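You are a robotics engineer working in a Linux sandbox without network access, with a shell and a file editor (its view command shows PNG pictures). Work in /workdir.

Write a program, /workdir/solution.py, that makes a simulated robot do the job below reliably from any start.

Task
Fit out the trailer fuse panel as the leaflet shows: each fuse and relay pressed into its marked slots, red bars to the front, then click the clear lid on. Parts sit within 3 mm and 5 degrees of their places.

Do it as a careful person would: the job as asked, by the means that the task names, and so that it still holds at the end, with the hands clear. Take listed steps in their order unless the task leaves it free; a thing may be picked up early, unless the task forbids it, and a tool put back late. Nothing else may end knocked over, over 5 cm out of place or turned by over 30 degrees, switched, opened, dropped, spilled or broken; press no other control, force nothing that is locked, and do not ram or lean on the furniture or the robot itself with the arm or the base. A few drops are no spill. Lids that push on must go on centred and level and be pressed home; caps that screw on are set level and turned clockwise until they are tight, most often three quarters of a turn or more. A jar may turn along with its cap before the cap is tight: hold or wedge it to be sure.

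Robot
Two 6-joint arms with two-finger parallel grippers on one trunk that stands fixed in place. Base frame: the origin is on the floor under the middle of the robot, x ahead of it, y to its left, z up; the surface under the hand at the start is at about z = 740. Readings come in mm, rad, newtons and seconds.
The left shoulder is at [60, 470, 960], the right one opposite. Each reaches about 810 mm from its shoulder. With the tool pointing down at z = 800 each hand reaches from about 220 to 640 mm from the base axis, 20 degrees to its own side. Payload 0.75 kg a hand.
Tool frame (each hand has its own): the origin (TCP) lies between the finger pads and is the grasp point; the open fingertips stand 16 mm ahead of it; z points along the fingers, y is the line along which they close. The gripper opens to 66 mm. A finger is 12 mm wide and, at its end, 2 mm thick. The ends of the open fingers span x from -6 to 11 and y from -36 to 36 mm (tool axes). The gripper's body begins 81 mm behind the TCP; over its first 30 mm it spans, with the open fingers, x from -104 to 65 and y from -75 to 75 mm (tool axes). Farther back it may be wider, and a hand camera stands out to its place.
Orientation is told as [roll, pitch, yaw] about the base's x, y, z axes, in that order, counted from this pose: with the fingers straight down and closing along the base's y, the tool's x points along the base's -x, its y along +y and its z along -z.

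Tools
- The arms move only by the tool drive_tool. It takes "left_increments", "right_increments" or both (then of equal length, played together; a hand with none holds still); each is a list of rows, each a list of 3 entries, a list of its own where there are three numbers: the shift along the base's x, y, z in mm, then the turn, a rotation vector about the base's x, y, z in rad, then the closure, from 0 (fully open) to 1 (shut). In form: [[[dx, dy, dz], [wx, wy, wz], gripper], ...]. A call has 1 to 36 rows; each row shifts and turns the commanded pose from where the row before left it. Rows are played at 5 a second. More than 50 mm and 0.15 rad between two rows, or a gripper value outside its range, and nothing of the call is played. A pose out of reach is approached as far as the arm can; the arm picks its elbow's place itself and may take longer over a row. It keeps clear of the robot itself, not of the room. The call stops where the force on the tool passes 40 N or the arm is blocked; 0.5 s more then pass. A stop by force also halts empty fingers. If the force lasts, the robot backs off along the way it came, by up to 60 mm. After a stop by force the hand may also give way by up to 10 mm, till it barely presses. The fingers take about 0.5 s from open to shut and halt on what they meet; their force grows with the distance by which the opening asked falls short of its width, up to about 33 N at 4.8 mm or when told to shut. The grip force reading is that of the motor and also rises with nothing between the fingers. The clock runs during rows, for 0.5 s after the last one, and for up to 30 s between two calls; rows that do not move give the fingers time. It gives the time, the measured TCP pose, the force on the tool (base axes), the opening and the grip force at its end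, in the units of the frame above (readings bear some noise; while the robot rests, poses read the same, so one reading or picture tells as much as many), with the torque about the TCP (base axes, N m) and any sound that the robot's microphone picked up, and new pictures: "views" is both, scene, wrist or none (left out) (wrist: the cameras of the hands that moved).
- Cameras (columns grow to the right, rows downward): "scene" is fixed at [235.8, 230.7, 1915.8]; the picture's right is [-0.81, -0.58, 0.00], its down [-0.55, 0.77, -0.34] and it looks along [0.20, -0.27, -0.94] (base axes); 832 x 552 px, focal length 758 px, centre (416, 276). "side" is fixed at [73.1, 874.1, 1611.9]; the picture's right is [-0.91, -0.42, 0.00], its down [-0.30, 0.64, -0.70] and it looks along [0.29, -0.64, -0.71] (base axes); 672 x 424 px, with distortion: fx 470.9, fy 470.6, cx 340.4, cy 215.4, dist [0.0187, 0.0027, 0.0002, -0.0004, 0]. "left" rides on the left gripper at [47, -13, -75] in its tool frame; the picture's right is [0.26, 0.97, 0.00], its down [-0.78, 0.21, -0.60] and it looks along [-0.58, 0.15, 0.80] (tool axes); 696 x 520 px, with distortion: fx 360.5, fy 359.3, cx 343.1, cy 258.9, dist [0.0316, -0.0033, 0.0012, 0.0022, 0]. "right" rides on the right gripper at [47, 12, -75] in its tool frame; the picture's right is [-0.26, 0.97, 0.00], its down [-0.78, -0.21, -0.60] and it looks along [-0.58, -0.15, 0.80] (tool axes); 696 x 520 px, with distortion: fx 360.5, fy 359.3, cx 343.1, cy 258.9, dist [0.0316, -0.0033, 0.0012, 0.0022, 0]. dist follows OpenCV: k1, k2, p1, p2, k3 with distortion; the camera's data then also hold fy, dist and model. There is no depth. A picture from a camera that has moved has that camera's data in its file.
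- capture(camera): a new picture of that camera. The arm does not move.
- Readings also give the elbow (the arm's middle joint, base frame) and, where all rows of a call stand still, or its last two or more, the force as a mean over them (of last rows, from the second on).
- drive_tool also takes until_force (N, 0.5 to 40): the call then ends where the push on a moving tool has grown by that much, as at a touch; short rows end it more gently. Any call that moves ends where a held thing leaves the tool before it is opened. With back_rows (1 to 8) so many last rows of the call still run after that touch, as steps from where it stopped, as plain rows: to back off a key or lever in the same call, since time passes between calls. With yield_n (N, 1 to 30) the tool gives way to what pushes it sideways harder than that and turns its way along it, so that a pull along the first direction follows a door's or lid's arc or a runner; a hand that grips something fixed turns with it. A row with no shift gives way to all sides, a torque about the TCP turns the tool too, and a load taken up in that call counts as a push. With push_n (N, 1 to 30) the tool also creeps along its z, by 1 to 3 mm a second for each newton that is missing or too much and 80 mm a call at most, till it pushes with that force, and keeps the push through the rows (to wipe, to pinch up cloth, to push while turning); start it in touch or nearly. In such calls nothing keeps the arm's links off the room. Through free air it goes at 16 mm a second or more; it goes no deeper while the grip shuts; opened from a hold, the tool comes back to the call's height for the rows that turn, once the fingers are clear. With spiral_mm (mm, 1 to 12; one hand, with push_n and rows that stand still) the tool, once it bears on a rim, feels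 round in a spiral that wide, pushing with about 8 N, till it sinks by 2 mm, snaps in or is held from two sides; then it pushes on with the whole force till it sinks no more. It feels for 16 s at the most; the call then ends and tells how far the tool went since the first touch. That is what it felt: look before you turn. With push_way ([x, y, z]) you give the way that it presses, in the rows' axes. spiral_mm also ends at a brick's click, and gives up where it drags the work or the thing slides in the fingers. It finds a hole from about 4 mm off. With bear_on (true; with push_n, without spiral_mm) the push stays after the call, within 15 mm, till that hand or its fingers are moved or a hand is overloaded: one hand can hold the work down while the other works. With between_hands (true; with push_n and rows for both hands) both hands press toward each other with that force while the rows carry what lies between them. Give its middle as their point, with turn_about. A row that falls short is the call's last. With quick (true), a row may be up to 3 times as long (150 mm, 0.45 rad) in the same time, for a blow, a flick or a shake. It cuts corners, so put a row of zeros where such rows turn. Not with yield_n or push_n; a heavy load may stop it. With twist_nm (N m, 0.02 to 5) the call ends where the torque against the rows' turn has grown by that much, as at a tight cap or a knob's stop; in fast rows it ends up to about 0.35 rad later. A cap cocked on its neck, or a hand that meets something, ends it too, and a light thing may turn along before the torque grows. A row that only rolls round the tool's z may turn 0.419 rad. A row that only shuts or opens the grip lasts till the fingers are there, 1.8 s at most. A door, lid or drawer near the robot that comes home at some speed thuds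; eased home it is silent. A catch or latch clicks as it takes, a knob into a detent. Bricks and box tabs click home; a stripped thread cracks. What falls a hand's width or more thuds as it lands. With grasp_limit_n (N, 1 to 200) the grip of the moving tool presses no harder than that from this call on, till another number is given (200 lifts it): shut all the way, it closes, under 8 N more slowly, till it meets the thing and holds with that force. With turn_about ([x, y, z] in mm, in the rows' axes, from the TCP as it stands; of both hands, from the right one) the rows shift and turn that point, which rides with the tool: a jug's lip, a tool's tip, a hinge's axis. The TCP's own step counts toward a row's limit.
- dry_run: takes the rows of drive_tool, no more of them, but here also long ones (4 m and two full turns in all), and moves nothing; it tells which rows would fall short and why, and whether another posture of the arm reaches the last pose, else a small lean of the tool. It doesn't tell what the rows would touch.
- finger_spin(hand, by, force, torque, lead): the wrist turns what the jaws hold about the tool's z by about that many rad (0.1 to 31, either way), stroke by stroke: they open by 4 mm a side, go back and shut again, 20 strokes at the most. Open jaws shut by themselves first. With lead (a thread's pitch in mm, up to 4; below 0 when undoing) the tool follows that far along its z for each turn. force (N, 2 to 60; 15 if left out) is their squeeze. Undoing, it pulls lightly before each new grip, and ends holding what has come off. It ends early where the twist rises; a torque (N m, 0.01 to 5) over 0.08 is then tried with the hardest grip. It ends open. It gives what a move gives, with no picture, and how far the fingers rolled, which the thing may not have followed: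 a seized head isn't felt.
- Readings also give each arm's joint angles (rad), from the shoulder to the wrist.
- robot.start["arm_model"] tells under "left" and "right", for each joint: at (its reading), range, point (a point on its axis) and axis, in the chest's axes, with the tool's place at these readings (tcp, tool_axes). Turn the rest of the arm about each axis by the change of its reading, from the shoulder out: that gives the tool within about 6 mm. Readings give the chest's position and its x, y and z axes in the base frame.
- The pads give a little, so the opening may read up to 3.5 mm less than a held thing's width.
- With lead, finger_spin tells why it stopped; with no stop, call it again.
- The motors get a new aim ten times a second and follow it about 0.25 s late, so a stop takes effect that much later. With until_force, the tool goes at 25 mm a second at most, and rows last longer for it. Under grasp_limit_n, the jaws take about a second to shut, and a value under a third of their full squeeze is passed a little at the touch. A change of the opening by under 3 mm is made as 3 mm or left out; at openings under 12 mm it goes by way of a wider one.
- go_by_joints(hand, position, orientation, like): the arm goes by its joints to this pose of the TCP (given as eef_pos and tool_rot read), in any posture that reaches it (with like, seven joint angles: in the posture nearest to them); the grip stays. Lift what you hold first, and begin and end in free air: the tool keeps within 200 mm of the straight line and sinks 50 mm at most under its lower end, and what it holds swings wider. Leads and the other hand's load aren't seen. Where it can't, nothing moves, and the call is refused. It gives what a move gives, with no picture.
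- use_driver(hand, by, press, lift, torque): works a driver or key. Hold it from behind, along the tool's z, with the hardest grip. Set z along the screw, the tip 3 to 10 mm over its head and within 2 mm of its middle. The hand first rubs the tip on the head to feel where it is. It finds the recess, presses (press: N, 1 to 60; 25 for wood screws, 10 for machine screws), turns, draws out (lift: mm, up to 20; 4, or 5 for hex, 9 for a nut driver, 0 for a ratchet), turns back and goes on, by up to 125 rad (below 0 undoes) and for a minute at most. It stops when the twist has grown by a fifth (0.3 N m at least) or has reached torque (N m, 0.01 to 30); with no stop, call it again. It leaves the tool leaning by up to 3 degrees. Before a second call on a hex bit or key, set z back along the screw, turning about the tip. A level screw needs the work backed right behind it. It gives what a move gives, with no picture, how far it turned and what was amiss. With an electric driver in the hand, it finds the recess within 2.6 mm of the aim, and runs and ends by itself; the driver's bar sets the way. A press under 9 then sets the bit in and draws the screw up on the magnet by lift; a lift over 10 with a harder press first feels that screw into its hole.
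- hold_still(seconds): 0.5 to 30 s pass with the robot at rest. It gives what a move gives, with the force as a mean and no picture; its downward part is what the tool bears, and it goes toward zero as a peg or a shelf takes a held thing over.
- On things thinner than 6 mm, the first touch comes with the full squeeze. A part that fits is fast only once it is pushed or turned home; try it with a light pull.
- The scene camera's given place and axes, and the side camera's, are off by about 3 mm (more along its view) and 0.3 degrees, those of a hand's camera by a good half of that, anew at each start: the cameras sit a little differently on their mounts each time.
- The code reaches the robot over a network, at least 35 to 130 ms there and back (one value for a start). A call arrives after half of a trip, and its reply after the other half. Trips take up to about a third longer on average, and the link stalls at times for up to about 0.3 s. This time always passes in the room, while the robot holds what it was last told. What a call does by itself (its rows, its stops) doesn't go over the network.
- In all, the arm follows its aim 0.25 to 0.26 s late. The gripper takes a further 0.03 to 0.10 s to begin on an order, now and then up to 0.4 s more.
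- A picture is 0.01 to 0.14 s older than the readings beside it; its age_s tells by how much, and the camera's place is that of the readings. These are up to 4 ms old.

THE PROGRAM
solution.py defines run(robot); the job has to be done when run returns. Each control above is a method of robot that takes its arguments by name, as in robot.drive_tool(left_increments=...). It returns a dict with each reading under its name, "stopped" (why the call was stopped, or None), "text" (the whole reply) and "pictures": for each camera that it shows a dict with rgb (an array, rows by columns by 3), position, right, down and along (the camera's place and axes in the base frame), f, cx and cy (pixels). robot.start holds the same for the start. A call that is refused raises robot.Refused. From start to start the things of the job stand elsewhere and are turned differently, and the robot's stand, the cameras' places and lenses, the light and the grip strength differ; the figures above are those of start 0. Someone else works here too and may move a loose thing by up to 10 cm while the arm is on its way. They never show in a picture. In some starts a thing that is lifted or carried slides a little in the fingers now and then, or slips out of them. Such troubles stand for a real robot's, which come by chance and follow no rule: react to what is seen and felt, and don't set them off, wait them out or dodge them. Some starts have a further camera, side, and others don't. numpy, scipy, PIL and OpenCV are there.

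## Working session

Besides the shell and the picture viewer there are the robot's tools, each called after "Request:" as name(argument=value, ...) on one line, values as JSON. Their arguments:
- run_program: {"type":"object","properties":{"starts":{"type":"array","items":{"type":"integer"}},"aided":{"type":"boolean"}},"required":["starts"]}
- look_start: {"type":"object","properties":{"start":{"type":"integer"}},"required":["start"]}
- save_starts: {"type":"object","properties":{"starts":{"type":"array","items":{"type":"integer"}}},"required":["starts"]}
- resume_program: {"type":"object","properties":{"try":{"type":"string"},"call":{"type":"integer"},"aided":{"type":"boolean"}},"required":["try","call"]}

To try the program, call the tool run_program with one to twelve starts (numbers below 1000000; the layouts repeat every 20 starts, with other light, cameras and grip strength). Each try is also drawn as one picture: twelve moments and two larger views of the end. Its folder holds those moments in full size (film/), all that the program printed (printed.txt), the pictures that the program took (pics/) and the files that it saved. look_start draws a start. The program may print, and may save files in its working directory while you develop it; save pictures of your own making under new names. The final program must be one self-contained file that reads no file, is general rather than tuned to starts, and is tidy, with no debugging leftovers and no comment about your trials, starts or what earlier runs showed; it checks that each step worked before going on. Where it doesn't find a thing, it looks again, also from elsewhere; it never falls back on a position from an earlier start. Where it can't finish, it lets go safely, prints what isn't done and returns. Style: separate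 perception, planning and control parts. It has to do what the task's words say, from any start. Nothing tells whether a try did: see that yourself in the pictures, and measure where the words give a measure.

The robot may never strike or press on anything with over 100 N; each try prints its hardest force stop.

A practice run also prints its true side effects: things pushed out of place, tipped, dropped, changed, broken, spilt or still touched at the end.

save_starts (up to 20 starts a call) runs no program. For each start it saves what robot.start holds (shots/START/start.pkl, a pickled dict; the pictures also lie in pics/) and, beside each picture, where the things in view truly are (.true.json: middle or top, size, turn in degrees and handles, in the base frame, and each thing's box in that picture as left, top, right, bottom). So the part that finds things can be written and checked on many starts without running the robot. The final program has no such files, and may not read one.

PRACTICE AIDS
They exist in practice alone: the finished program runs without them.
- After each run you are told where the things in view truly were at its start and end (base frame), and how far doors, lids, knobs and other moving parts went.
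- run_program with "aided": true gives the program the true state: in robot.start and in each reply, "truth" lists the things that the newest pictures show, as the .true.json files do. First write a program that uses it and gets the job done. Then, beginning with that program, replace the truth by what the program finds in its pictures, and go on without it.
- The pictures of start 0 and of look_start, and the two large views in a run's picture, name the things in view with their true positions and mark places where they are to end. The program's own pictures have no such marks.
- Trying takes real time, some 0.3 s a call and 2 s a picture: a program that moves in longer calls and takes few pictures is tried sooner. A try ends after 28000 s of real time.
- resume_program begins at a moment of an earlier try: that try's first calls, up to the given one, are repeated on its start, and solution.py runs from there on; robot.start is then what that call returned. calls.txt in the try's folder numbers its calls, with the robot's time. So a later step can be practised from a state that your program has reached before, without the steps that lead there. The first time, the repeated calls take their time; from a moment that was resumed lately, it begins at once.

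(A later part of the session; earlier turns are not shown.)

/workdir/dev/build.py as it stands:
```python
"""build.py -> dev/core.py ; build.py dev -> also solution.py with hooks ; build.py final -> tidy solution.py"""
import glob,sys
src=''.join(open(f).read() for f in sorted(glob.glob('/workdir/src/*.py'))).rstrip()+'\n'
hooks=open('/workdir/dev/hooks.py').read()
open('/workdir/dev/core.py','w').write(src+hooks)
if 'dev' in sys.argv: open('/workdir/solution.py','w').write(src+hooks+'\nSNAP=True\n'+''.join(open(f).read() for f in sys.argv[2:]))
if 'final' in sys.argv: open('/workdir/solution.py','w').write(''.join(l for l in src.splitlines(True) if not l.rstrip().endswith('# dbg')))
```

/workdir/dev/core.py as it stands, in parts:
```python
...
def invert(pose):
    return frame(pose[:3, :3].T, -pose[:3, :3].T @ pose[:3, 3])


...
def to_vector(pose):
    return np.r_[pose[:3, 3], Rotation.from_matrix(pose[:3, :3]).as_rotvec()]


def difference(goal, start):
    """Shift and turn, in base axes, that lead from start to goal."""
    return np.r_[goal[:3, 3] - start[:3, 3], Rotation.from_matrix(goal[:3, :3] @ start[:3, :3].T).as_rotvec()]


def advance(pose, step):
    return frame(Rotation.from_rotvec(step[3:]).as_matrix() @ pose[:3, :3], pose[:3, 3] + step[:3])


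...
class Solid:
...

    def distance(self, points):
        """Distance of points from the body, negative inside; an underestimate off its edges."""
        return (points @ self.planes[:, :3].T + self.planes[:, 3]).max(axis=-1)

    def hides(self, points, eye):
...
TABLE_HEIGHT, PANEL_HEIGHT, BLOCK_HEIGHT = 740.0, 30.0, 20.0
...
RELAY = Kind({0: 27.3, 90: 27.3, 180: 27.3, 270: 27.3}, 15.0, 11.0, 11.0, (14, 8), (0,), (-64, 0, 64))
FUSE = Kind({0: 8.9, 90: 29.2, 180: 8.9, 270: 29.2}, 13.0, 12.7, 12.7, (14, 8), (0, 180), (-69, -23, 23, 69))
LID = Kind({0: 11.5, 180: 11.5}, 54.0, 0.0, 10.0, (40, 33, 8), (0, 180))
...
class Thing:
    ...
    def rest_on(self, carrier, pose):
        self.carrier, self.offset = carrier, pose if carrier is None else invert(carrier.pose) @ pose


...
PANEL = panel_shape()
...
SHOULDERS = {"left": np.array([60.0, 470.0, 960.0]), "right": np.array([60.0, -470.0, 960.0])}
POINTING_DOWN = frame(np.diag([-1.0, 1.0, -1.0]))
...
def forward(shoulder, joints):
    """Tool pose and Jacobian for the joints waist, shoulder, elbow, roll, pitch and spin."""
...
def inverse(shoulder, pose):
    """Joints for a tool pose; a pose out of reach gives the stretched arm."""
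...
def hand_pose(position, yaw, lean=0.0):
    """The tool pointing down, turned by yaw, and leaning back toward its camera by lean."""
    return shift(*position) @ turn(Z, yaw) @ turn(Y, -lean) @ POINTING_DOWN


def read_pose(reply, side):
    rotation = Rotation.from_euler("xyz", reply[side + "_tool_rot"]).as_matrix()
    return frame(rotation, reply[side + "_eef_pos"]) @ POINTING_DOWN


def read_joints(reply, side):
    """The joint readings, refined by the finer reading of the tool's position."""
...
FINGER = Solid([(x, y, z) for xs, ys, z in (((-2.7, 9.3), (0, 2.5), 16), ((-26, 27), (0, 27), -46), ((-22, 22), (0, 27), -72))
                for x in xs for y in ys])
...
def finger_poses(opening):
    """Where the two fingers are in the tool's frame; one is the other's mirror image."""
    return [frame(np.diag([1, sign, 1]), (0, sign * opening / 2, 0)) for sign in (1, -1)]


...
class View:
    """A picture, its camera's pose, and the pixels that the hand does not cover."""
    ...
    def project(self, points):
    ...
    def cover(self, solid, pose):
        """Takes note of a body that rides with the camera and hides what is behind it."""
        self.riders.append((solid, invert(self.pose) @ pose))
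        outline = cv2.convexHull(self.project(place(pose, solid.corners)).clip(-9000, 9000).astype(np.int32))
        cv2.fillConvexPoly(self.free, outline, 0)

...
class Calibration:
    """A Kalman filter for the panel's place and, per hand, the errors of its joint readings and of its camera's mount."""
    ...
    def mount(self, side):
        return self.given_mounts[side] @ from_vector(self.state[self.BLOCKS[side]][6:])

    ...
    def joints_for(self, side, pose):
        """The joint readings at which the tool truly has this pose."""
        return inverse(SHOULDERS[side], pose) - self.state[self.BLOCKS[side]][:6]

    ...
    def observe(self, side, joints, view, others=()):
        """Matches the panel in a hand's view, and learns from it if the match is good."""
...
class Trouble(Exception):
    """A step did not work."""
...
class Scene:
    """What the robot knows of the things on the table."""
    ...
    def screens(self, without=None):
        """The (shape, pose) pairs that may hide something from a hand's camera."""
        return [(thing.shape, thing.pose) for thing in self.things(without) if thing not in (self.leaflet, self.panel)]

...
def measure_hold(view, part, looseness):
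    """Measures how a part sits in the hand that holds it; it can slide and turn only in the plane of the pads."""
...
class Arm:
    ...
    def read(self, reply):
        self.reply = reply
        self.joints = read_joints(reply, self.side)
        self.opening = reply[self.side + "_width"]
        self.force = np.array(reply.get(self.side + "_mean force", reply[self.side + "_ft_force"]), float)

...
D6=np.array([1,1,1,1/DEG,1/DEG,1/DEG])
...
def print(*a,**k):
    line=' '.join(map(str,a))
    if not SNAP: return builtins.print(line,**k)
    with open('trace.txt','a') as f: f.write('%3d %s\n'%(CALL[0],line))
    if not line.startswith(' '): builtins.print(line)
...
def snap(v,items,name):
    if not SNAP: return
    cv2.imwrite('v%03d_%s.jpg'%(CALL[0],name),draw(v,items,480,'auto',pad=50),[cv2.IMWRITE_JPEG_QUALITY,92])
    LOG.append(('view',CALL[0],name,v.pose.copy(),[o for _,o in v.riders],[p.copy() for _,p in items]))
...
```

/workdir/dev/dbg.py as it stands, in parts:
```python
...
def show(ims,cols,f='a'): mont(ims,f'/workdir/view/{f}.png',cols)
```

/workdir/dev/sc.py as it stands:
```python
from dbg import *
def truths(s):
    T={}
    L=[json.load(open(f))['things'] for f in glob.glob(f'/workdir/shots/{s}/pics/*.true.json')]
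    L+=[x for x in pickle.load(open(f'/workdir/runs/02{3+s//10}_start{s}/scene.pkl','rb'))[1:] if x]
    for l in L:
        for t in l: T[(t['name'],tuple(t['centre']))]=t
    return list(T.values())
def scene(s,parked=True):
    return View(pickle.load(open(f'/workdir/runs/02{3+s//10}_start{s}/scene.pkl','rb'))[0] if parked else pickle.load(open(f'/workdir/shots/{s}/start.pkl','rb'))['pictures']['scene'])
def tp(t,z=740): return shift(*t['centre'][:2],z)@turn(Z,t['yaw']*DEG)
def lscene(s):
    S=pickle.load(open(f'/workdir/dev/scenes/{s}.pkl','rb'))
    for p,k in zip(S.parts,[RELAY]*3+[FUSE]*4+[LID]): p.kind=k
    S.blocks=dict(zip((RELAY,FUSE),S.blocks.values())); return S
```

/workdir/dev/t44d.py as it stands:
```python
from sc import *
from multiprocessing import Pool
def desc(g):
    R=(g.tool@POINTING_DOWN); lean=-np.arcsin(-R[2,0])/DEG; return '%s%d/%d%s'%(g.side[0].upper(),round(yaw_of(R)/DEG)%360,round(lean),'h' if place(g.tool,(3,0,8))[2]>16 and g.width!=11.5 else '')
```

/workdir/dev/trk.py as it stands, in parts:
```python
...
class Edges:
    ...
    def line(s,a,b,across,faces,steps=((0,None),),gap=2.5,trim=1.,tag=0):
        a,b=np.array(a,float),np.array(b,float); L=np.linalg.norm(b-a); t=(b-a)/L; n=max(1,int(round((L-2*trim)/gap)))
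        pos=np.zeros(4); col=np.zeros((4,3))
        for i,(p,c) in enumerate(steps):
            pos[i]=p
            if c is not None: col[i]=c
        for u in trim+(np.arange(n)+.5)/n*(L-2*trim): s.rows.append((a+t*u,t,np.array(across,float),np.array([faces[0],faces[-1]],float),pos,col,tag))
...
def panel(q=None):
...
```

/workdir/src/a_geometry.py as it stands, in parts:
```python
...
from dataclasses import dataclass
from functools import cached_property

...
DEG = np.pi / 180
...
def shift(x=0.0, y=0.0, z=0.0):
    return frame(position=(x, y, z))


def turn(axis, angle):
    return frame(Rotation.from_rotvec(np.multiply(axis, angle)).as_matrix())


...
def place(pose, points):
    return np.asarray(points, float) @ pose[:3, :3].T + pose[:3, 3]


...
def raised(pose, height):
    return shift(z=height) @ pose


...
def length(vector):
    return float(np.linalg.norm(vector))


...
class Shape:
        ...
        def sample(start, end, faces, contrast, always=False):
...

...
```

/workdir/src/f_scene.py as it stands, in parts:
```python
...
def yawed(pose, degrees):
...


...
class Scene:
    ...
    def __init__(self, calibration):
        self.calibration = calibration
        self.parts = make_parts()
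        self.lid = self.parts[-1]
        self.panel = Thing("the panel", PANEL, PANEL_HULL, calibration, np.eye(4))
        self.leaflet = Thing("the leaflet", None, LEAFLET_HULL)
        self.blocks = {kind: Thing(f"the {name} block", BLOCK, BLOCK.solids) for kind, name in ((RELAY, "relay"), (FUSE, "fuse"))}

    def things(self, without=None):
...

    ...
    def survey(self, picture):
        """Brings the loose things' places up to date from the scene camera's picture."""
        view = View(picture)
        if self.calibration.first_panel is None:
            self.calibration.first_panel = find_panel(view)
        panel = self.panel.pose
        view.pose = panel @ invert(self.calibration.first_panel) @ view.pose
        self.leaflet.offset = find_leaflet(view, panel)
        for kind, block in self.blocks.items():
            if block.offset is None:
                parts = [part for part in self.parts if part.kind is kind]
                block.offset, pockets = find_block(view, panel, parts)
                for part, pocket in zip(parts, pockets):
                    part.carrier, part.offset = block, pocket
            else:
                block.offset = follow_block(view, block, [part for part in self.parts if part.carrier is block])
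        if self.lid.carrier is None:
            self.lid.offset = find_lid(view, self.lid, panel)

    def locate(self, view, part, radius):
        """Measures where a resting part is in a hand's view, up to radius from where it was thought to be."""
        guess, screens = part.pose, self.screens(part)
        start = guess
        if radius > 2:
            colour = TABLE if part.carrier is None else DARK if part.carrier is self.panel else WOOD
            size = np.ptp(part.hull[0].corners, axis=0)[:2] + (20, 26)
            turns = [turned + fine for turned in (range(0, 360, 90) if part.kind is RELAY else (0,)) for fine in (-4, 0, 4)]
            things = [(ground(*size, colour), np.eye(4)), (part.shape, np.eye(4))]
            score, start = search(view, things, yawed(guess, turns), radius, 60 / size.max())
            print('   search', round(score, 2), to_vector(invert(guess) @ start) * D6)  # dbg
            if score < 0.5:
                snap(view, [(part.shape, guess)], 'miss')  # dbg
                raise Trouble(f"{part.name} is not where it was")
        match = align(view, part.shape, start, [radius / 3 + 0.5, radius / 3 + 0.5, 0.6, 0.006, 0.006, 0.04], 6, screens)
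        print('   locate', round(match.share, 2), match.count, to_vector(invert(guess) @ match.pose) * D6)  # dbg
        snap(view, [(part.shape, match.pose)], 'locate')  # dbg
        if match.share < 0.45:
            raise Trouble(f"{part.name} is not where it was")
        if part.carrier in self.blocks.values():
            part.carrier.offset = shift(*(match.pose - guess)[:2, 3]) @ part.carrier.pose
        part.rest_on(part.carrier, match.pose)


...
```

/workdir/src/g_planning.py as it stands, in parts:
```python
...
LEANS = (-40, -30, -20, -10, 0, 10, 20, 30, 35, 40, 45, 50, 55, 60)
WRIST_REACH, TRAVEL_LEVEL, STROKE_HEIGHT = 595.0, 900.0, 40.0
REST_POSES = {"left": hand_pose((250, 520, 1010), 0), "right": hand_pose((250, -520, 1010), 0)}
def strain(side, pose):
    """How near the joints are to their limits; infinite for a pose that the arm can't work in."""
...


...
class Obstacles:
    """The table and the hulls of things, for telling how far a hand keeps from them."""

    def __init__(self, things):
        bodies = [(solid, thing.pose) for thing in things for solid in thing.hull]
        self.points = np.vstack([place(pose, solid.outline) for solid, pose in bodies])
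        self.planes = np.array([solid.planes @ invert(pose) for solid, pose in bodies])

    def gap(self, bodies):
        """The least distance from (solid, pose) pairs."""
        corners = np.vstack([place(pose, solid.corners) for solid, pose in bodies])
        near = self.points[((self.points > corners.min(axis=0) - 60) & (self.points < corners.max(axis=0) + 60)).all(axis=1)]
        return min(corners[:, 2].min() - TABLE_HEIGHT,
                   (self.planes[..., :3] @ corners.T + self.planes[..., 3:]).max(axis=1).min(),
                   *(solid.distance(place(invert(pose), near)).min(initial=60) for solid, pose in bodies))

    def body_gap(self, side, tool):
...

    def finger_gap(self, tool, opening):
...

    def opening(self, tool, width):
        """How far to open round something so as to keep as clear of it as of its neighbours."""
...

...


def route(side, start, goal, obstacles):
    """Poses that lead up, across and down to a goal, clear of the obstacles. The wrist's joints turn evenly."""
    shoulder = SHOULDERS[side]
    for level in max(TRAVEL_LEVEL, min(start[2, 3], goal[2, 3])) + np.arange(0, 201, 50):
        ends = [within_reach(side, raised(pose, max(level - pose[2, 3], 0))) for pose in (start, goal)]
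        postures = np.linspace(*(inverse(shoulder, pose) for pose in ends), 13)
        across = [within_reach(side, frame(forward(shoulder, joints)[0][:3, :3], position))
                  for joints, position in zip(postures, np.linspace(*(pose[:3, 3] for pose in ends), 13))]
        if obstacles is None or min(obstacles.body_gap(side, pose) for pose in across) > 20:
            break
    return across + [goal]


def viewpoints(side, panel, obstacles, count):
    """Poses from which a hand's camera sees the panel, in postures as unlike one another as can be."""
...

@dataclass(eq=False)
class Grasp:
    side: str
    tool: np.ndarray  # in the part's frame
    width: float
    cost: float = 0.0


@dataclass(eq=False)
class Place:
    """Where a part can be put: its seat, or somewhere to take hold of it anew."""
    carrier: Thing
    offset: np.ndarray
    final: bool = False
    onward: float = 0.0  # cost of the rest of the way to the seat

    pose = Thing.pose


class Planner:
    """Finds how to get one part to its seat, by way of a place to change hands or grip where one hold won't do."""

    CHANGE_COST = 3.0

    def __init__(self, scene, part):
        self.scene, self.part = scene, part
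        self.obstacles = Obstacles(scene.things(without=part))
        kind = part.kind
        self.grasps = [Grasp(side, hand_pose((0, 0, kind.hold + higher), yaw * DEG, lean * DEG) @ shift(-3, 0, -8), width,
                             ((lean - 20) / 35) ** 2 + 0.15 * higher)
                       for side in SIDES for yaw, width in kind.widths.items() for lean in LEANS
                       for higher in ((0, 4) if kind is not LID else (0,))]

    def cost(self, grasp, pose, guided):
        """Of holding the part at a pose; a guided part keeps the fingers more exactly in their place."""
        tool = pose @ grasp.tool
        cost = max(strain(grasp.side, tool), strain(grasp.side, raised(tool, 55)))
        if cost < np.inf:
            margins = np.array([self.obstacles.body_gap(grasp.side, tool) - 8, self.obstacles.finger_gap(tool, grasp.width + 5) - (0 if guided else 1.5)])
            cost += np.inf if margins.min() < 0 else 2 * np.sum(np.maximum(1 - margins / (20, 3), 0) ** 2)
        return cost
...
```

```bash
cd /workdir; python3 - <<'E'
s=open('src/g_planning.py').read()
s=s.replace('''    def __init__(self, things):
        bodies = [(solid, thing.pose) for thing in things for solid in thing.hull]
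''','''    def __init__(self, scene, without=None, seated=()):
        poses = {thing: scene.panel.pose @ thing.seat if thing in seated else thing.pose for thing in scene.things(without)}
        bodies = [(solid, pose) for thing, pose in poses.items() for solid in thing.hull]
''')
i=s.index('@dataclass(eq=False)\nclass Grasp')
s=s[:i]+'''@dataclass(eq=False)
class Grasp:
    side: str
    tool: np.ndarray  # in the part's frame
    width: float
    cost: float = 0.0


@dataclass(eq=False)
class Place:
    """Where a part can be put: its seat, or a stopover at which to take hold of it anew."""
    carrier: Thing
    offset: np.ndarray
    final: bool = False
    onward: float = np.inf  # cost of the rest of the way to the seat

    pose = Thing.pose


class Planner:
    """Finds the cheapest way to bring one part to its seat. The parts in seated are taken to be in theirs by then."""

    STOPOVER_COST = 3.0

    def __init__(self, scene, part, seated=()):
        self.scene, self.part, self.seated = scene, part, seated
        self.obstacles = Obstacles(scene, part, seated)
        self.grasps = [Grasp(side, hand_pose((0, 0, part.kind.hold + higher), yaw * DEG, lean * DEG) @ shift(-3, 0, -8), width,
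                             ((lean - 20) / 35) ** 2 + 0.15 * higher)
                       for side in SIDES for yaw, width in part.kind.widths.items() for lean in LEANS
                       for higher in ((0,) if part.kind is LID else (0, 4))]
        self.seats = [Place(scene.panel, part.seat @ turn(Z, yaw * DEG), True, yaw / 120) for yaw in part.kind.ways_round]
        self.here = Place(part.carrier, part.offset)
        self.costs = {}

    def cost(self, grasp, where):
        """Of holding the part at a place."""
        if (grasp, where) not in self.costs:
            tool = where.pose @ grasp.tool
            cost = strain(grasp.side, tool)
            if cost < np.inf:
                cost = max(cost, strain(grasp.side, raised(tool, 55)))
                margins = np.array([self.obstacles.body_gap(grasp.side, tool) - 7, self.obstacles.finger_gap(tool, grasp.width + 5)])
                cost += np.inf if margins.min() < 0 else 2 * np.sum(np.maximum(1 - margins / (20, 4), 0) ** 2)
            self.costs[grasp, where] = cost
        return self.costs[grasp, where]

    def best_place(self, grasp, places):
        choices = [(self.cost(grasp, where) + where.onward, where) for where in places if where.onward < np.inf]
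        return min(choices, key=lambda choice: choice[0])

    def best_grasp(self, start, places):
        best = (np.inf, None)
        for grasp in self.grasps:
            cost = grasp.cost + self.cost(grasp, start)
            if cost < best[0]:
                best = min(best, (cost + self.best_place(grasp, places)[0], grasp), key=lambda choice: choice[0])
        return best

    @cached_property
    def stopovers(self):
        """A fuse stands loosely in another's slots; anything else stands on the table."""
        scene, part = self.scene, self.part
        if part.kind is FUSE:
            spare = [other for other in scene.parts if other.kind is FUSE and not (other is part or other.fast or other in self.seated)]
            places = [Place(scene.panel, pose) for other in spare for pose in yawed(other.seat, FUSE.ways_round)]
        else:
            places = [Place(None, pose) for spot in self.free_spots() for pose in yawed(raised(spot, part.kind.blades), range(0, 360, 45))]
        for goals in (self.seats, self.seats + places):
            for where in places:
                where.onward = self.STOPOVER_COST + self.best_grasp(where, goals)[0]
        return places

    def free_spots(self):
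        """Spots of bare table with room for the part, as near as can be to both shoulders."""
        room = length(self.part.hull[0].corners[0, :2]) + 20
        spots = [spot for spot in self.scene.bare_spots(room) if np.linalg.norm(self.obstacles.points[:, :2] - spot, axis=1).min() > room]
        chosen = []
        for spot in sorted(spots, key=lambda spot: max(length(spot - shoulder[:2]) for shoulder in SHOULDERS.values())):
            if len(chosen) < 5 and all(length(spot - other) > 70 for other in chosen):
                chosen.append(spot)
        return [shift(*spot, TABLE_HEIGHT) for spot in chosen]

    def choose_grasp(self):
        """The grasp to begin with, or None if there is no way."""
        cost, grasp = self.best_grasp(self.here, self.seats)
        if cost > self.STOPOVER_COST + 1:
            cost, grasp = self.best_grasp(self.here, self.seats + self.stopovers)
        return grasp

    def choose_place(self, grasp):
        """Where to put the part that is held so, or None if nowhere will do."""
        cost, where = self.best_place(grasp, self.seats)
        if cost > self.STOPOVER_COST + 1:
            cost, where = self.best_place(grasp, self.seats + self.stopovers)
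        return where if cost < np.inf else None


def next_part(scene, parts):
    """Which of the parts of one step to fit next: the first of the first order that leaves a way for each of them."""
    @cache
    def has_way(part, seated):
        return Planner(scene, part, seated).choose_grasp() is not None

    for order in itertools.permutations(parts):
        if all(has_way(part, frozenset(order[:index])) for index, part in enumerate(order)):
            return order[0]
    return next((part for part in parts if has_way(part, frozenset())), parts[0])


'''
open('src/g_planning.py','w').write(s)
s=open('src/a_geometry.py').read()
s=s.replace("import cached_property","import cache, cached_property")
open('src/a_geometry.py','w').write(s)
s=open('src/f_scene.py').read()
s=s.replace('''        self.leaflet.offset = find''','''        self.overview = view
        self.leaflet.offset = find''')
s=s.replace('''    def locate(self''','''    def bare_spots(self, radius):
        """Places near the panel round which the scene camera sees nothing but table."""
        steps = np.arange(-350, 351, 5)
        grid = np.dstack([*np.meshgrid(*(steps + centre for centre in self.panel.pose[:2, 3])), np.full((len(steps),) * 2, TABLE_HEIGHT)])
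        pixels = self.overview.project(grid)
        tones = np.log(sample(cv2.blur(self.overview.rgb, (3, 3)), pixels) + 10)
        beside_panel = tones[np.abs(steps) > 110][:, np.abs(steps) < 60]
        change = tones - np.median(beside_panel, axis=(0, 1))
        brightness = change.mean(axis=2)
        bare = (np.linalg.norm(change - brightness[..., None], axis=2) < 0.09) & (brightness > -0.45)
        bare &= ((pixels > 0) & (pixels < self.overview.size)).all(axis=2)
        room = 5 * cv2.distanceTransform(bare.astype(np.uint8), cv2.DIST_L2, 5)
        self.dbg_room = room  # dbg
        return grid[::2, ::2, :2][room[::2, ::2] > radius]

    def locate(self''')
s=s.replace('''        self.blocks = {kind''','''        self.overview = None
        self.blocks = {kind''')
open('src/f_scene.py','w').write(s)
E
python3 dev/build.py; cd dev; cat >> sc.py <<'E'
_l=lscene
def lscene(s):
    S=_l(s); S.overview=scene(s); return S
E
cat > t44.py <<'E'
from t44d import *
core.print=lambda *a,**k:None
def one(s):
    S=lscene(s); out='%2d '%s; t0=time.time()
    for kind in (RELAY,FUSE,LID):
      while True:
        rest=[p for p in S.parts if p.kind is kind and not p.fast]
        if not rest: break
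        part=next_part(S,rest); out+=part.name.split()[1]+':' if part is not rest[0] else ''
        for hop in range(4):
            P=Planner(S,part); g=P.choose_grasp(); pl=g and P.choose_place(g)
            if pl is None: out+='FAIL'; break
            c=P.cost(g,P.here)+P.cost(g,pl)
            out+='%s(%.1f)%s'%(desc(g),c,'r' if pl.final and pl.onward else '' if pl.final else '>' if pl.carrier else '>[%d %d]'%tuple(pl.pose[:2,3]))
            part.carrier,part.offset=pl.carrier,pl.offset
            if pl.final: break
        part.fast=True; out+=' '
    return out+' %.0fs'%(time.time()-t0)
with Pool(2) as p:
    for r in p.imap(one,eval(sys.argv[1])): print(r)
E
OMP_NUM_THREADS=1 python3 t44.py "range(20)" 2>&1 | tail -30
cat > t48.py <<'E'
from sc import *
ims=[]
for s in range(20):
    S=lscene(s); sp=S.bare_spots(25); im=S.overview.rgb[:,:,::-1].astype(np.uint8).copy()
    for p in S.overview.project(np.c_[sp,np.full(len(sp),740)]): cv2.circle(im,tuple(p.astype(int).tolist()),2,(0,200,0),-1)
    ims.append(cv2.resize(im,None,fx=.45,fy=.45,interpolation=cv2.INTER_AREA))
show(ims,4)
E
python3 t48.py
```

```text
 0 R90/30(0.1) R90/40(1.6) R90/20(0.0)>[361 -150]L90/45(1.8) L0/45(1.3)>R180/40(0.6) L90/35(0.9)>L0/45(1.3)>R180/35(1.0) 20:L90/30(0.6) L0/45(1.2) R180/40(0.3)  14s
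 1 R90/20(0.0) R180/20(0.0) R90/20(0.1) R180/20(0.1) L0/40(1.0) R180/10(0.0) L0/20(0.3) R180/10(0.0)  2s
 2 R0/20(0.0) R0/10(0.0) R180/20(0.0) L0/40(1.4) L0/30(0.5) L0/20(0.6) L0/10(0.0) R180/10(0.0)  2s
 3 R90/10(0.0) R180/20(0.0) R180/30(0.0) L0/40(1.3) L0/20(0.7) L0/10(0.3) L0/10(0.0) R180/10(0.0)  2s
 4 R180/20(0.0) R90/35(0.4) R180/40(1.5) L90/30(0.4) L0/10(0.1) L0/10(0.2) L0/10(0.1) L0/20(0.1)  2s
 5 R0/10(0.0) R0/20(0.0) R270/10(0.0) R180/10(0.0) R180/20(0.1) R180/10(0.0) R180/10(0.0) R0/20(0.0)  3s
 6 R90/20(0.0) R180/30(0.1) R90/50h(1.5) L0/50h(1.3) L0/40(0.5) L0/30(0.5) L0/20(0.1) R180/20(0.0)  2s
 7 R90/20(0.0) R180/20(0.0) R90/30(0.0) L0/20(0.7) L0/10(0.1) L0/10(0.1) L0/10(0.0) R180/10(0.0)  2s
 8 R0/20(0.0) R270/20(0.0) R180/20(0.0) R180/30(0.5) R180/30(0.7) L0/30(0.4) L0/20(0.1) R180/10(0.0)  2s
 9 R90/20(0.0) R180/30(0.0) R180/40(1.5) L0/20(0.5) L0/10(0.0) L0/10(0.2) L180/10(0.0) L0/20(0.1)  2s
10 R90/20(0.0) R180/20(0.0) R90/20(0.0) R180/40(1.2) L0/40(1.8) L0/30(0.5) L0/20(0.1) R180/10(0.0)  2s
11 R90/20(0.1) R0/20(0.0) R270/10(0.1) R180/20(0.3) L0/30(0.4) R180/10(0.0) L0/10(0.0) L0/30(0.1)  2s
12 R90/20(0.0) R180/20(0.0) R90/35(0.2) L0/40(0.7) L0/30(0.3) L0/20(0.6) L0/10(0.0) R180/20(0.1)  2s
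13 R0/10(0.1) R0/20(0.0) R270/20(0.0) R180/30(0.4) L0/40(1.3)>R0/10(0.0) R180/20(0.2) L0/35(0.6) R180/0(0.0)  3s
14 R90/10(0.0) R180/20(0.0) R90/20(0.0) R180/30(0.3) R180/40(2.1) R180/20(0.1) R180/35(0.6) R180/20(0.0)  2s
15 R90/10(0.1) R180/20(0.2) R180/30(0.1) L0/40(1.7) L0/20(0.6) L0/10(0.3) L0/10(0.1) L0/20(0.1)  2s
16 R90/20(0.0) R180/20(0.0) R0/-30(1.9) L0/10(0.2) L0/10(0.0) L180/10(0.0) L180/10(0.0) R180/20(0.0)  2s
17 R90/20(0.0) R180/20(0.0) R90/30(0.1) L0/30(1.2)>R180/20(0.1) L0/30(0.8)>R180/20(0.1) L0/50h(2.0) L0/30(1.0) R180/20(0.1)  4s
18 R180/20(0.2) R180/30(0.3) R90/45(1.3) L0/20(0.3)>R180/30(0.4) L0/40(1.0) L0/30(0.8) L0/20(0.2) R180/20(0.1)  3s
19 R180/20(0.1) R180/30(0.2) R180/45h(2.0) L0/50h(1.8) L0/40(0.8) R180/35(0.8) L0/20(0.3) R180/20(0.1)  2s
```

View /workdir/view/a.png

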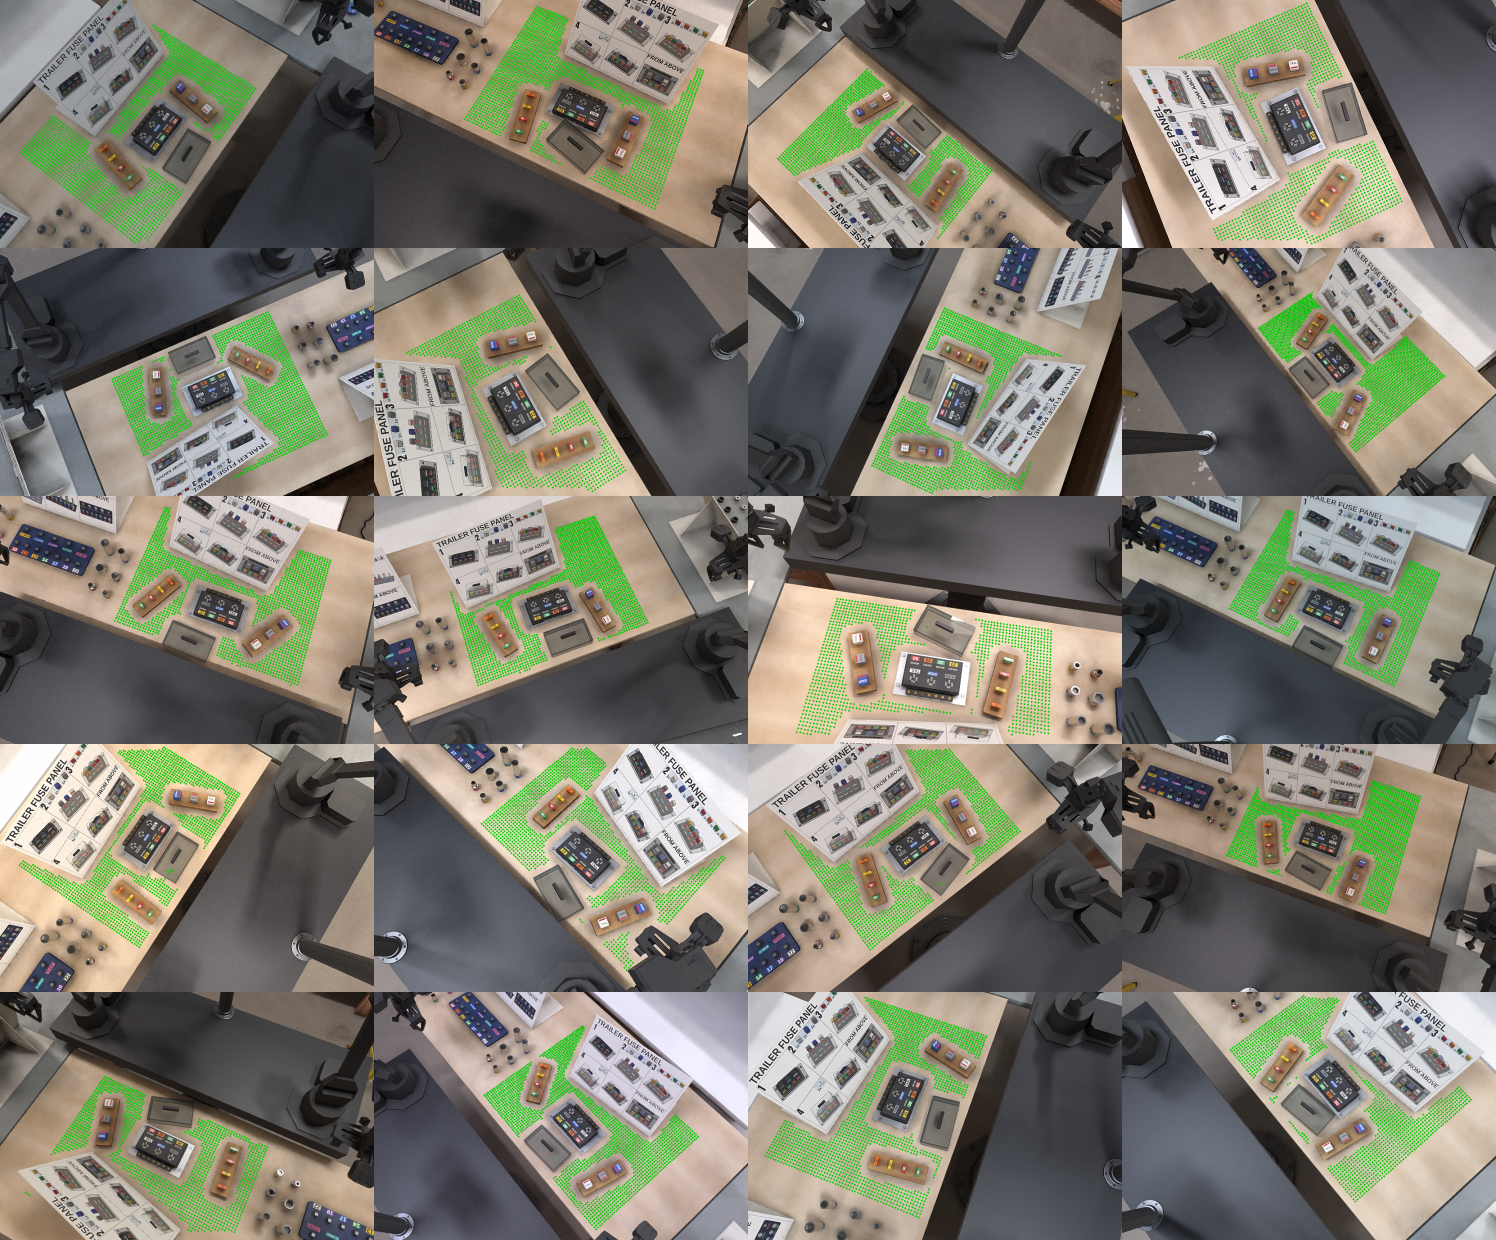

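```bash
cd /workdir; cat > src/h_arm.py <<'E'
# ======================================================================================================================
# Control: one arm
# ======================================================================================================================
class Arm:
    """Keeps track of the commanded pose (the aim), which the soft joints follow only roughly."""

    STIFFNESS = np.array([250, 258, 250, 80, 83, 30]) * 1000.0  # of the joints, in N mm per rad
    STOPS = np.array([[-3.04, -1.8, 0.3, -3.04, 0.05, -3.04], [3.04, 1.217, 3.09, 3.04, 2.19, 3.04]])

    def __init__(self, robot, side, calibration):
        self.robot, self.side, self.calibration = robot, side, calibration
        self.shoulder = SHOULDERS[side]
        self.read(robot.start)
        self.aim = read_pose(robot.start, side)
        self.closure = 0.0
        self.clicked = False

    def read(self, reply):
        self.reply = reply
        self.joints = read_joints(reply, self.side)
        self.opening = reply[self.side + "_width"]
        self.force = np.array(reply.get(self.side + "_mean force", reply[self.side + "_ft_force"]), float)

    @property
    def pose(self):
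        return self.calibration.tool(self.side, self.joints)

    def play(self, aims, views="none"):
        """Drives through aims, one a row."""
        for first in range(0, len(aims), 36):
            rows = []
            for aim in aims[first:first + 36]:
                aim = forward(self.shoulder, np.clip(inverse(self.shoulder, aim), *self.STOPS))[0]
                step = difference(aim, self.aim)
                rows.append([step[:3].tolist(), step[3:].tolist(), self.closure])
                self.aim = aim
            self.read(self.robot.drive_tool(**{self.side + "_increments": rows}, views=views))
            heard = " ".join(line for line in self.reply["text"].splitlines() if line.startswith("heard"))
            self.clicked |= "snap" in heard or "click" in heard
            if self.reply["stopped"] or "out of reach" in self.reply["text"]:
                self.aim = read_pose(self.reply, self.side)
                raise Trouble(f"the {self.side} arm was stopped: {self.reply['stopped'] or 'out of reach'}")

    def follow(self, aims, pace=25.0, rest=0):
        """Goes straight from aim to aim, at pace mm a row at most."""
        rows = [self.aim]
        for aim in aims:
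            start, step = rows[-1], difference(aim, rows[-1])
            count = int(max(length(step[:3]) / pace, length(step[3:]) / 0.12)) + 1
            rows += [advance(start, step * k / count) for k in range(1, count + 1)]
        self.play(rows[1:] + rows[-1:] * rest)

    def aim_for(self, pose):
        return forward(self.shoulder, self.calibration.joints_for(self.side, pose))[0]

    def travel(self, pose, obstacles):
        self.follow(route(self.side, self.aim, self.aim_for(pose), obstacles), 35)

    def rise(self, height):
        self.follow([raised(self.aim, height)], 10)

    def stroke(self, aim):
        """Rises and comes down on an aim, always alike, so that the joints' friction leaves the tool off it always alike."""
        top = raised(aim, STROKE_HEIGHT)
        sideways = np.array([-np.sin(self.joints[0]), np.cos(self.joints[0]), 0])
        self.follow([raised(self.aim, max(top[2, 3] - self.aim[2, 3], 0)), shift(*10 * sideways) @ top, top]
                    + [raised(aim, STROKE_HEIGHT * share) for share in (0.6, 0.3, 0.1, 0)], rest=1)

    def pressing(self, aim, force, point):
        """The aim at which a tool that bears on something at a point pushes straight down harder by force."""
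        wrench = -force * np.r_[Z, np.cross(point - self.pose[:3, 3], Z)]
        yielding = wrench @ forward(self.shoulder, self.joints)[1] / self.STIFFNESS
        return forward(self.shoulder, inverse(self.shoulder, aim) + yielding)[0]

    def grip(self, opening):
        self.closure = float(np.clip(1 - opening / 66, 0, 1))
        self.play([self.aim] * 4)

    def holds(self, width):
        return self.closure == 1 and -3.5 < self.opening - width < 1.5

    def look(self):
        self.play([self.aim], views="wrist")
        view = View(self.reply["pictures"][self.side], self.pose @ self.calibration.mount(self.side))
        for finger in finger_poses(self.opening + (2.4 if self.closure == 1 else 1)):
            view.cover(FINGER, self.pose @ finger)
        return view


E
cat > src/i_job.py <<'E'
# ======================================================================================================================
# Control: the job
# ======================================================================================================================
class Handling:
    """Takes one part with one hand and puts it in one place."""

    def __init__(self, scene, arm, planner, grasp):
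        self.scene, self.arm, self.planner, self.grasp = scene, arm, planner, grasp
        self.part, self.obstacles = planner.part, planner.obstacles

    def pick(self):
        arm, part, tool = self.arm, self.part, self.grasp.tool
        goal = part.pose @ tool
        arm.grip(self.obstacles.opening(goal, self.grasp.width))
        hover = shift(*-22 * goal[:2, 2], 36) @ goal
        arm.travel(raised(hover, STROKE_HEIGHT), self.obstacles)
        aim = arm.aim_for(hover)
        for gain in (1, 0.6):
            arm.stroke(aim)
            aim = advance(aim, gain * difference(hover, arm.pose))
        self.scene.locate(arm.look(), part, 14)
        if length(difference(part.pose @ tool, goal)[3:]) > 0.3:
            raise Trouble(f"{part.name} is turned otherwise than it seemed")
        aim = advance(aim, difference(part.pose @ tool, hover))
        for _ in range(6):
            arm.stroke(aim)
            if length((part.pose @ tool - arm.pose)[:3, 3]) < 2:
                self.scene.locate(arm.look(), part, 1.5)
            error = difference(part.pose @ tool, arm.pose)
            print('   reach', error * D6, arm.force)  # dbg
            if length(error[:3]) < 2:
                break
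            aim = advance(aim, 0.7 * error)
        else:
            raise Trouble(f"the fingers don't get round {part.name}")
        arm.grip(0)
        print('   shut', arm.opening, arm.force)  # dbg
        if not arm.holds(self.grasp.width):
            raise Trouble(f"the fingers missed {part.name}")
        in_plane = difference(invert(arm.pose) @ part.pose, invert(tool)) * (1, 0, 1, 0, 1, 0)
        part.carrier, part.offset = arm, advance(invert(tool), in_plane)
        arm.rise(45)
        measure_hold(arm.look(), part, 1.5)

    def put(self):
        arm, part = self.arm, self.part
        where = self.planner.choose_place(Grasp(arm.side, invert(part.offset), self.grasp.width))
        if where is None:
            raise Trouble(f"{part.name} can't be put anywhere as it is held")
        print('   place', where.final, to_vector(where.offset) * D6)  # dbg
        if where.carrier is None:
            self.set_down(where)
        else:
            self.enter(where, self.take_aim(where, [part.kind.travel + height for height in part.kind.hovers]))
            self.push_home(where)
        self.let_go(where)

    def miss(self, where, height):
        """Shift and turn that would bring the part's lowest point to a height above its place."""
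        tip = shift(z=-self.part.kind.blades)
        return difference(raised(where.pose @ tip, height), self.part.pose @ tip)

    def corrected(self, aim, miss):
        tip = self.part.offset @ shift(z=-self.part.kind.blades)
        return advance(aim @ tip, miss) @ invert(tip)

    def check_view(self, where):
        """Measures the part in the hand and the panel in one picture, which ties one to the other."""
        view = self.arm.look()
        measure_hold(view, self.part, 1)
        if where.carrier is not None:
            before = self.scene.panel.pose  # dbg
            match = self.scene.calibration.observe(self.arm.side, self.arm.joints, view, self.scene.screens())
            print('   panel', match and (round(match.share, 2), match.count, to_vector(invert(before) @ match.pose) * D6))  # dbg
            snap(view, [(PANEL, self.scene.panel.pose)], 'panel')  # dbg

    def take_aim(self, where, heights):
        """Hovers over a place at falling heights. Gives the aim that would put the part there."""
        arm = self.arm
        goal = where.pose @ invert(self.part.offset)
        arm.travel(raised(goal, heights[0] + STROKE_HEIGHT), self.obstacles)
        aim, gain = arm.aim_for(goal), 1.0
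        for height in heights:
            arm.stroke(raised(aim, height))
            self.check_view(where)
            print('   hover', self.miss(where, height) * D6)  # dbg
            aim, gain = self.corrected(aim, gain * self.miss(where, height)), 0.7
        return aim

    def enter(self, where, aim):
        """Comes down lightly again and again, each time aiming better, until the part has gone in a little way."""
        arm, travel = self.arm, self.part.kind.travel
        aim = raised(aim, travel - 3.5)
        near_misses = 0
        for attempt in range(30):
            arm.stroke(aim)
            miss = self.miss(where, travel)
            print('   peck', miss * D6, arm.force)  # dbg
            if 0.7 < miss[2] < 2:
                arm.follow([raised(arm.aim, -4)], 2, rest=1)
                print('   sink', self.miss(where, travel) * D6, arm.force)  # dbg
            if self.miss(where, travel)[2] >= 2:
                self.check_view(where)
                if self.miss(where, travel)[2] > 1.5:
                    return
            elif attempt % 3 == 2:
                self.check_view(where)
            miss = self.miss(where, travel)
            near_misses += length(miss[:2]) < 0.7
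            spiral = 0.4 * np.sqrt(max(near_misses - 2, 0)) * np.array([np.cos(2.4 * near_misses), np.sin(2.4 * near_misses)])
            aim = self.corrected(aim, np.r_[0.5 * (miss[:2] + spiral), miss[2] - 2 if miss[2] < -0.6 else 0, 0.3 * miss[3:]])
        raise Trouble(f"{self.part.name} doesn't go in")

    def push_home(self, where):
        """Pushes harder step by step until the part clicks; at a stopover, lightly until it stands."""
        arm, start = self.arm, self.arm.pose
        aim, arm.clicked = arm.aim, False

        def unloaded():
            return raised(aim, arm.pose[2, 3] - start[2, 3])

        for force in (1, 3, 6, 10, 14, 18, 21, 24, 27, 30) if where.final else (1, 2, 3, 4, 5, 6):
            arm.follow([arm.pressing(raised(unloaded(), -3), force, self.part.pose[:3, 3])], 3, rest=2)
            print('   push', force, self.miss(where, 0) * D6, arm.force)  # dbg
            if arm.clicked or not where.final and self.miss(where, 0)[2] > -1:
                break
        arm.follow([unloaded()], 6, rest=2)
        print('   eased', self.miss(where, 0) * D6, arm.force)  # dbg
        if where.final and not arm.clicked:
            raise Trouble(f"{self.part.name} doesn't click home")

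    def set_down(self, where):
        aim = self.take_aim(where, (20, 12))
        self.arm.stroke(raised(aim, 3))
        for _ in range(6):
            height = self.part.pose[2, 3]
            self.arm.follow([raised(self.arm.aim, -2.5)], 2, rest=1)
            print('   lower', self.miss(where, 0) * D6, self.arm.force)  # dbg
            if height - self.part.pose[2, 3] < 0.5 and self.miss(where, 0)[2] > -1.5:
                break

    def let_go(self, where):
        """Opens, rises, and checks that the part has stayed where it was put."""
        arm, part = self.arm, self.part
        arm.grip(self.obstacles.opening(arm.pose, self.grasp.width))
        part.rest_on(where.carrier, part.pose)
        arm.rise(35)
        view = arm.look()
        if where.carrier is not None:
            self.scene.calibration.observe(arm.side, arm.joints, view, self.scene.screens())
        self.scene.locate(view, part, 2)
        error = difference(part.pose, where.pose)
        print('   left at', error * D6)  # dbg
        if where.final:
            if length(error[:3]) > 2.5 or length(error[3:]) > 4 * DEG:
                raise Trouble(f"{part.name} doesn't sit in its place")
            part.offset, part.fast = where.offset, True


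class Job:
    PATIENCE = 12

    def __init__(self, robot):
        self.robot = robot
        self.scene = Scene(Calibration(robot.start))
        self.arms = {side: Arm(robot, side, self.scene.calibration) for side in SIDES}
        self.handling = None

    def rest(self, arms):
        for arm in arms:
            if length((arm.aim - REST_POSES[arm.side])[:3, 3]) > 40:
                arm.travel(REST_POSES[arm.side], Obstacles(self.scene) if self.scene.overview else None)

    def survey(self):
        self.rest(self.arms.values())
        self.scene.survey(self.robot.capture(camera="scene")["pictures"]["scene"])

    def calibrate(self, arm):
        obstacles = Obstacles(self.scene)
        for pose in viewpoints(arm.side, self.scene.panel.pose, obstacles, 4):
            arm.travel(pose, obstacles)
            view = arm.look()
            before = self.scene.panel.pose  # dbg
            match = self.scene.calibration.observe(arm.side, arm.joints, view, self.scene.screens())
            print('   survey', arm.side, match and (round(match.share, 2), match.count, to_vector(invert(before) @ match.pose) * D6))  # dbg
            snap(view, [(PANEL, self.scene.panel.pose)], 'survey')  # dbg
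        self.rest([arm])

    def move_one(self, parts):
        self.survey()
        part = next_part(self.scene, sorted(parts, key=lambda part: part.carrier in self.scene.blocks.values()))
        planner = Planner(self.scene, part)
        grasp = planner.choose_grasp()
        if grasp is None:
            raise Trouble(f"no hand can bring {part.name} to its place")
        print('  ==', part.name, grasp.side, to_vector(grasp.tool @ POINTING_DOWN) * D6)  # dbg
        self.handling = Handling(self.scene, self.arms[grasp.side], planner, grasp)
        self.handling.pick()
        self.handling.put()

    def work(self):
        self.survey()
        for arm in self.arms.values():
            self.calibrate(arm)
        for kind in (RELAY, FUSE, LID):
            while parts := [part for part in self.scene.parts if part.kind is kind and not part.fast]:
                self.move_one(parts)
        self.rest(self.arms.values())


def run(robot):
    job = Job(robot)
    try:
        job.work()
    except Trouble as trouble:
        print(f"Stopped, since {trouble}.")
    undone = [part.name for part in job.scene.parts if not part.fast]
    print("Not fitted: " + ", ".join(undone) + "." if undone else "All relays, fuses and the lid are fitted.")
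E
python3 - <<'E'
s=open('/workdir/src/g_planning.py').read()
s=s.replace('''spots = [spot for spot in self.scene.bare_spots(room) if np.linalg.norm(self.obstacles.points[:, :2] - spot, axis=1).min() > room]''','''spots = [spot for spot in self.scene.bare_spots(room) if self.obstacles.distance(np.r_[spot, TABLE_HEIGHT + 1][None]) > room]''')
s=s.replace('''    def gap(self, bodies):''','''    def distance(self, points):
        return (self.planes[..., :3] @ points.T + self.planes[..., 3:]).max(axis=1).min()

    def gap(self, bodies):''')
s=s.replace('''        return min(corners[:, 2].min() - TABLE_HEIGHT,
                   (self.planes[..., :3] @ corners.T + self.planes[..., 3:]).max(axis=1).min(),
''','''        return min(corners[:, 2].min() - TABLE_HEIGHT, self.distance(corners),
''')
s=s.replace("postures = np.linspace(*(inverse(shoulder, pose) for pose in ends), 13)","postures = np.linspace(*(inverse(shoulder, pose) for pose in ends), 9)").replace("for pose in ends), 13))]","for pose in ends), 9))]")
open('/workdir/src/g_planning.py','w').write(s)
E
grep -n "def distance" -A4 src/g_planning.py | head; python3 dev/build.py dev; python3 -c "import solution"
```

```text
32:    def distance(self, points):
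33-        return (self.planes[..., :3] @ points.T + self.planes[..., 3:]).max(axis=1).min()
34-
35-    def gap(self, bodies):
36-        """The least distance from (solid, pose) pairs."""
```

Request:
run_program(starts=[7], aided=true)

```text
start 7: the program ran to its end; ended at 248 s after 109 calls; force stops 0; side effects: none; picture: runs/026_start7/film.png
truly, at the start (base frame, mm): plug-in relay middle [313.0, -245.0, 767.0], turned 23.0 degrees; plug-in relay middle [372.0, -220.0, 767.0], turned -67.0 degrees; plug-in relay middle [254.0, -270.0, 767.0], turned -157.0 degrees; maxi fuse middle [442.0, 161.0, 765.0], turned -71.0 degrees; maxi fuse middle [355.0, 131.0, 765.0], turned -71.0 degrees; maxi fuse middle [486.0, 176.0, 765.0], turned -71.0 degrees; maxi fuse middle [399.0, 146.0, 765.0], turned -71.0 degrees; clear panel lid middle [266.0, -20.0, 770.0], turned -89.0 degrees; wooden relay block middle [313.0, -245.0, 750.0], turned -67.0 degrees; wooden fuse block middle [421.0, 154.0, 750.0], turned -71.0 degrees; banded short socket middle [310.0, 385.0, 759.0], turned -61.0 degrees; fuse panel leaflet middle [648.0, 81.0, 873.0], turned -91.0 degrees; banded short socket middle [385.0, 380.0, 759.0], turned -77.0 degrees
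truly, at the end (base frame, mm): plug-in relay middle [424.0, 22.0, 778.0], turned -90.0 degrees; plug-in relay middle [424.0, -30.0, 778.0], turned -90.0 degrees; plug-in relay middle [424.0, -82.0, 778.0], turned -90.0 degrees; maxi fuse middle [442.0, 161.0, 765.0], turned -71.0 degrees; maxi fuse middle [355.0, 131.0, 765.0], turned -71.0 degrees; maxi fuse middle [486.0, 176.0, 765.0], turned -71.0 degrees; maxi fuse middle [399.0, 146.0, 765.0], turned -71.0 degrees; clear panel lid middle [266.0, -20.0, 770.0], turned -89.0 degrees; wooden fuse block middle [421.0, 154.0, 750.0], turned -71.0 degrees; fuse panel leaflet middle [648.0, 81.0, 873.0], turned -91.0 degrees; banded short socket middle [320.0, 450.0, 759.0], turned -135.0 degrees; wooden relay block middle [308.0, -248.0, 750.0], turned -67.0 degrees; banded short socket middle [310.0, 385.0, 759.0], turned -61.0 degrees; banded short socket middle [395.0, 445.0, 759.0], turned -93.0 degrees; banded short socket middle [385.0, 380.0, 759.0], turned -77.0 degrees; banded deep socket middle [480.0, 450.0, 778.0], turned -125.0 degrees
Stopped, since the TURN relay is not where it was.
Not fitted: the TURN relay, the 50 A fuse, the 40 A fuse, the 30 A fuse, the 20 A fuse, the lid.
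```

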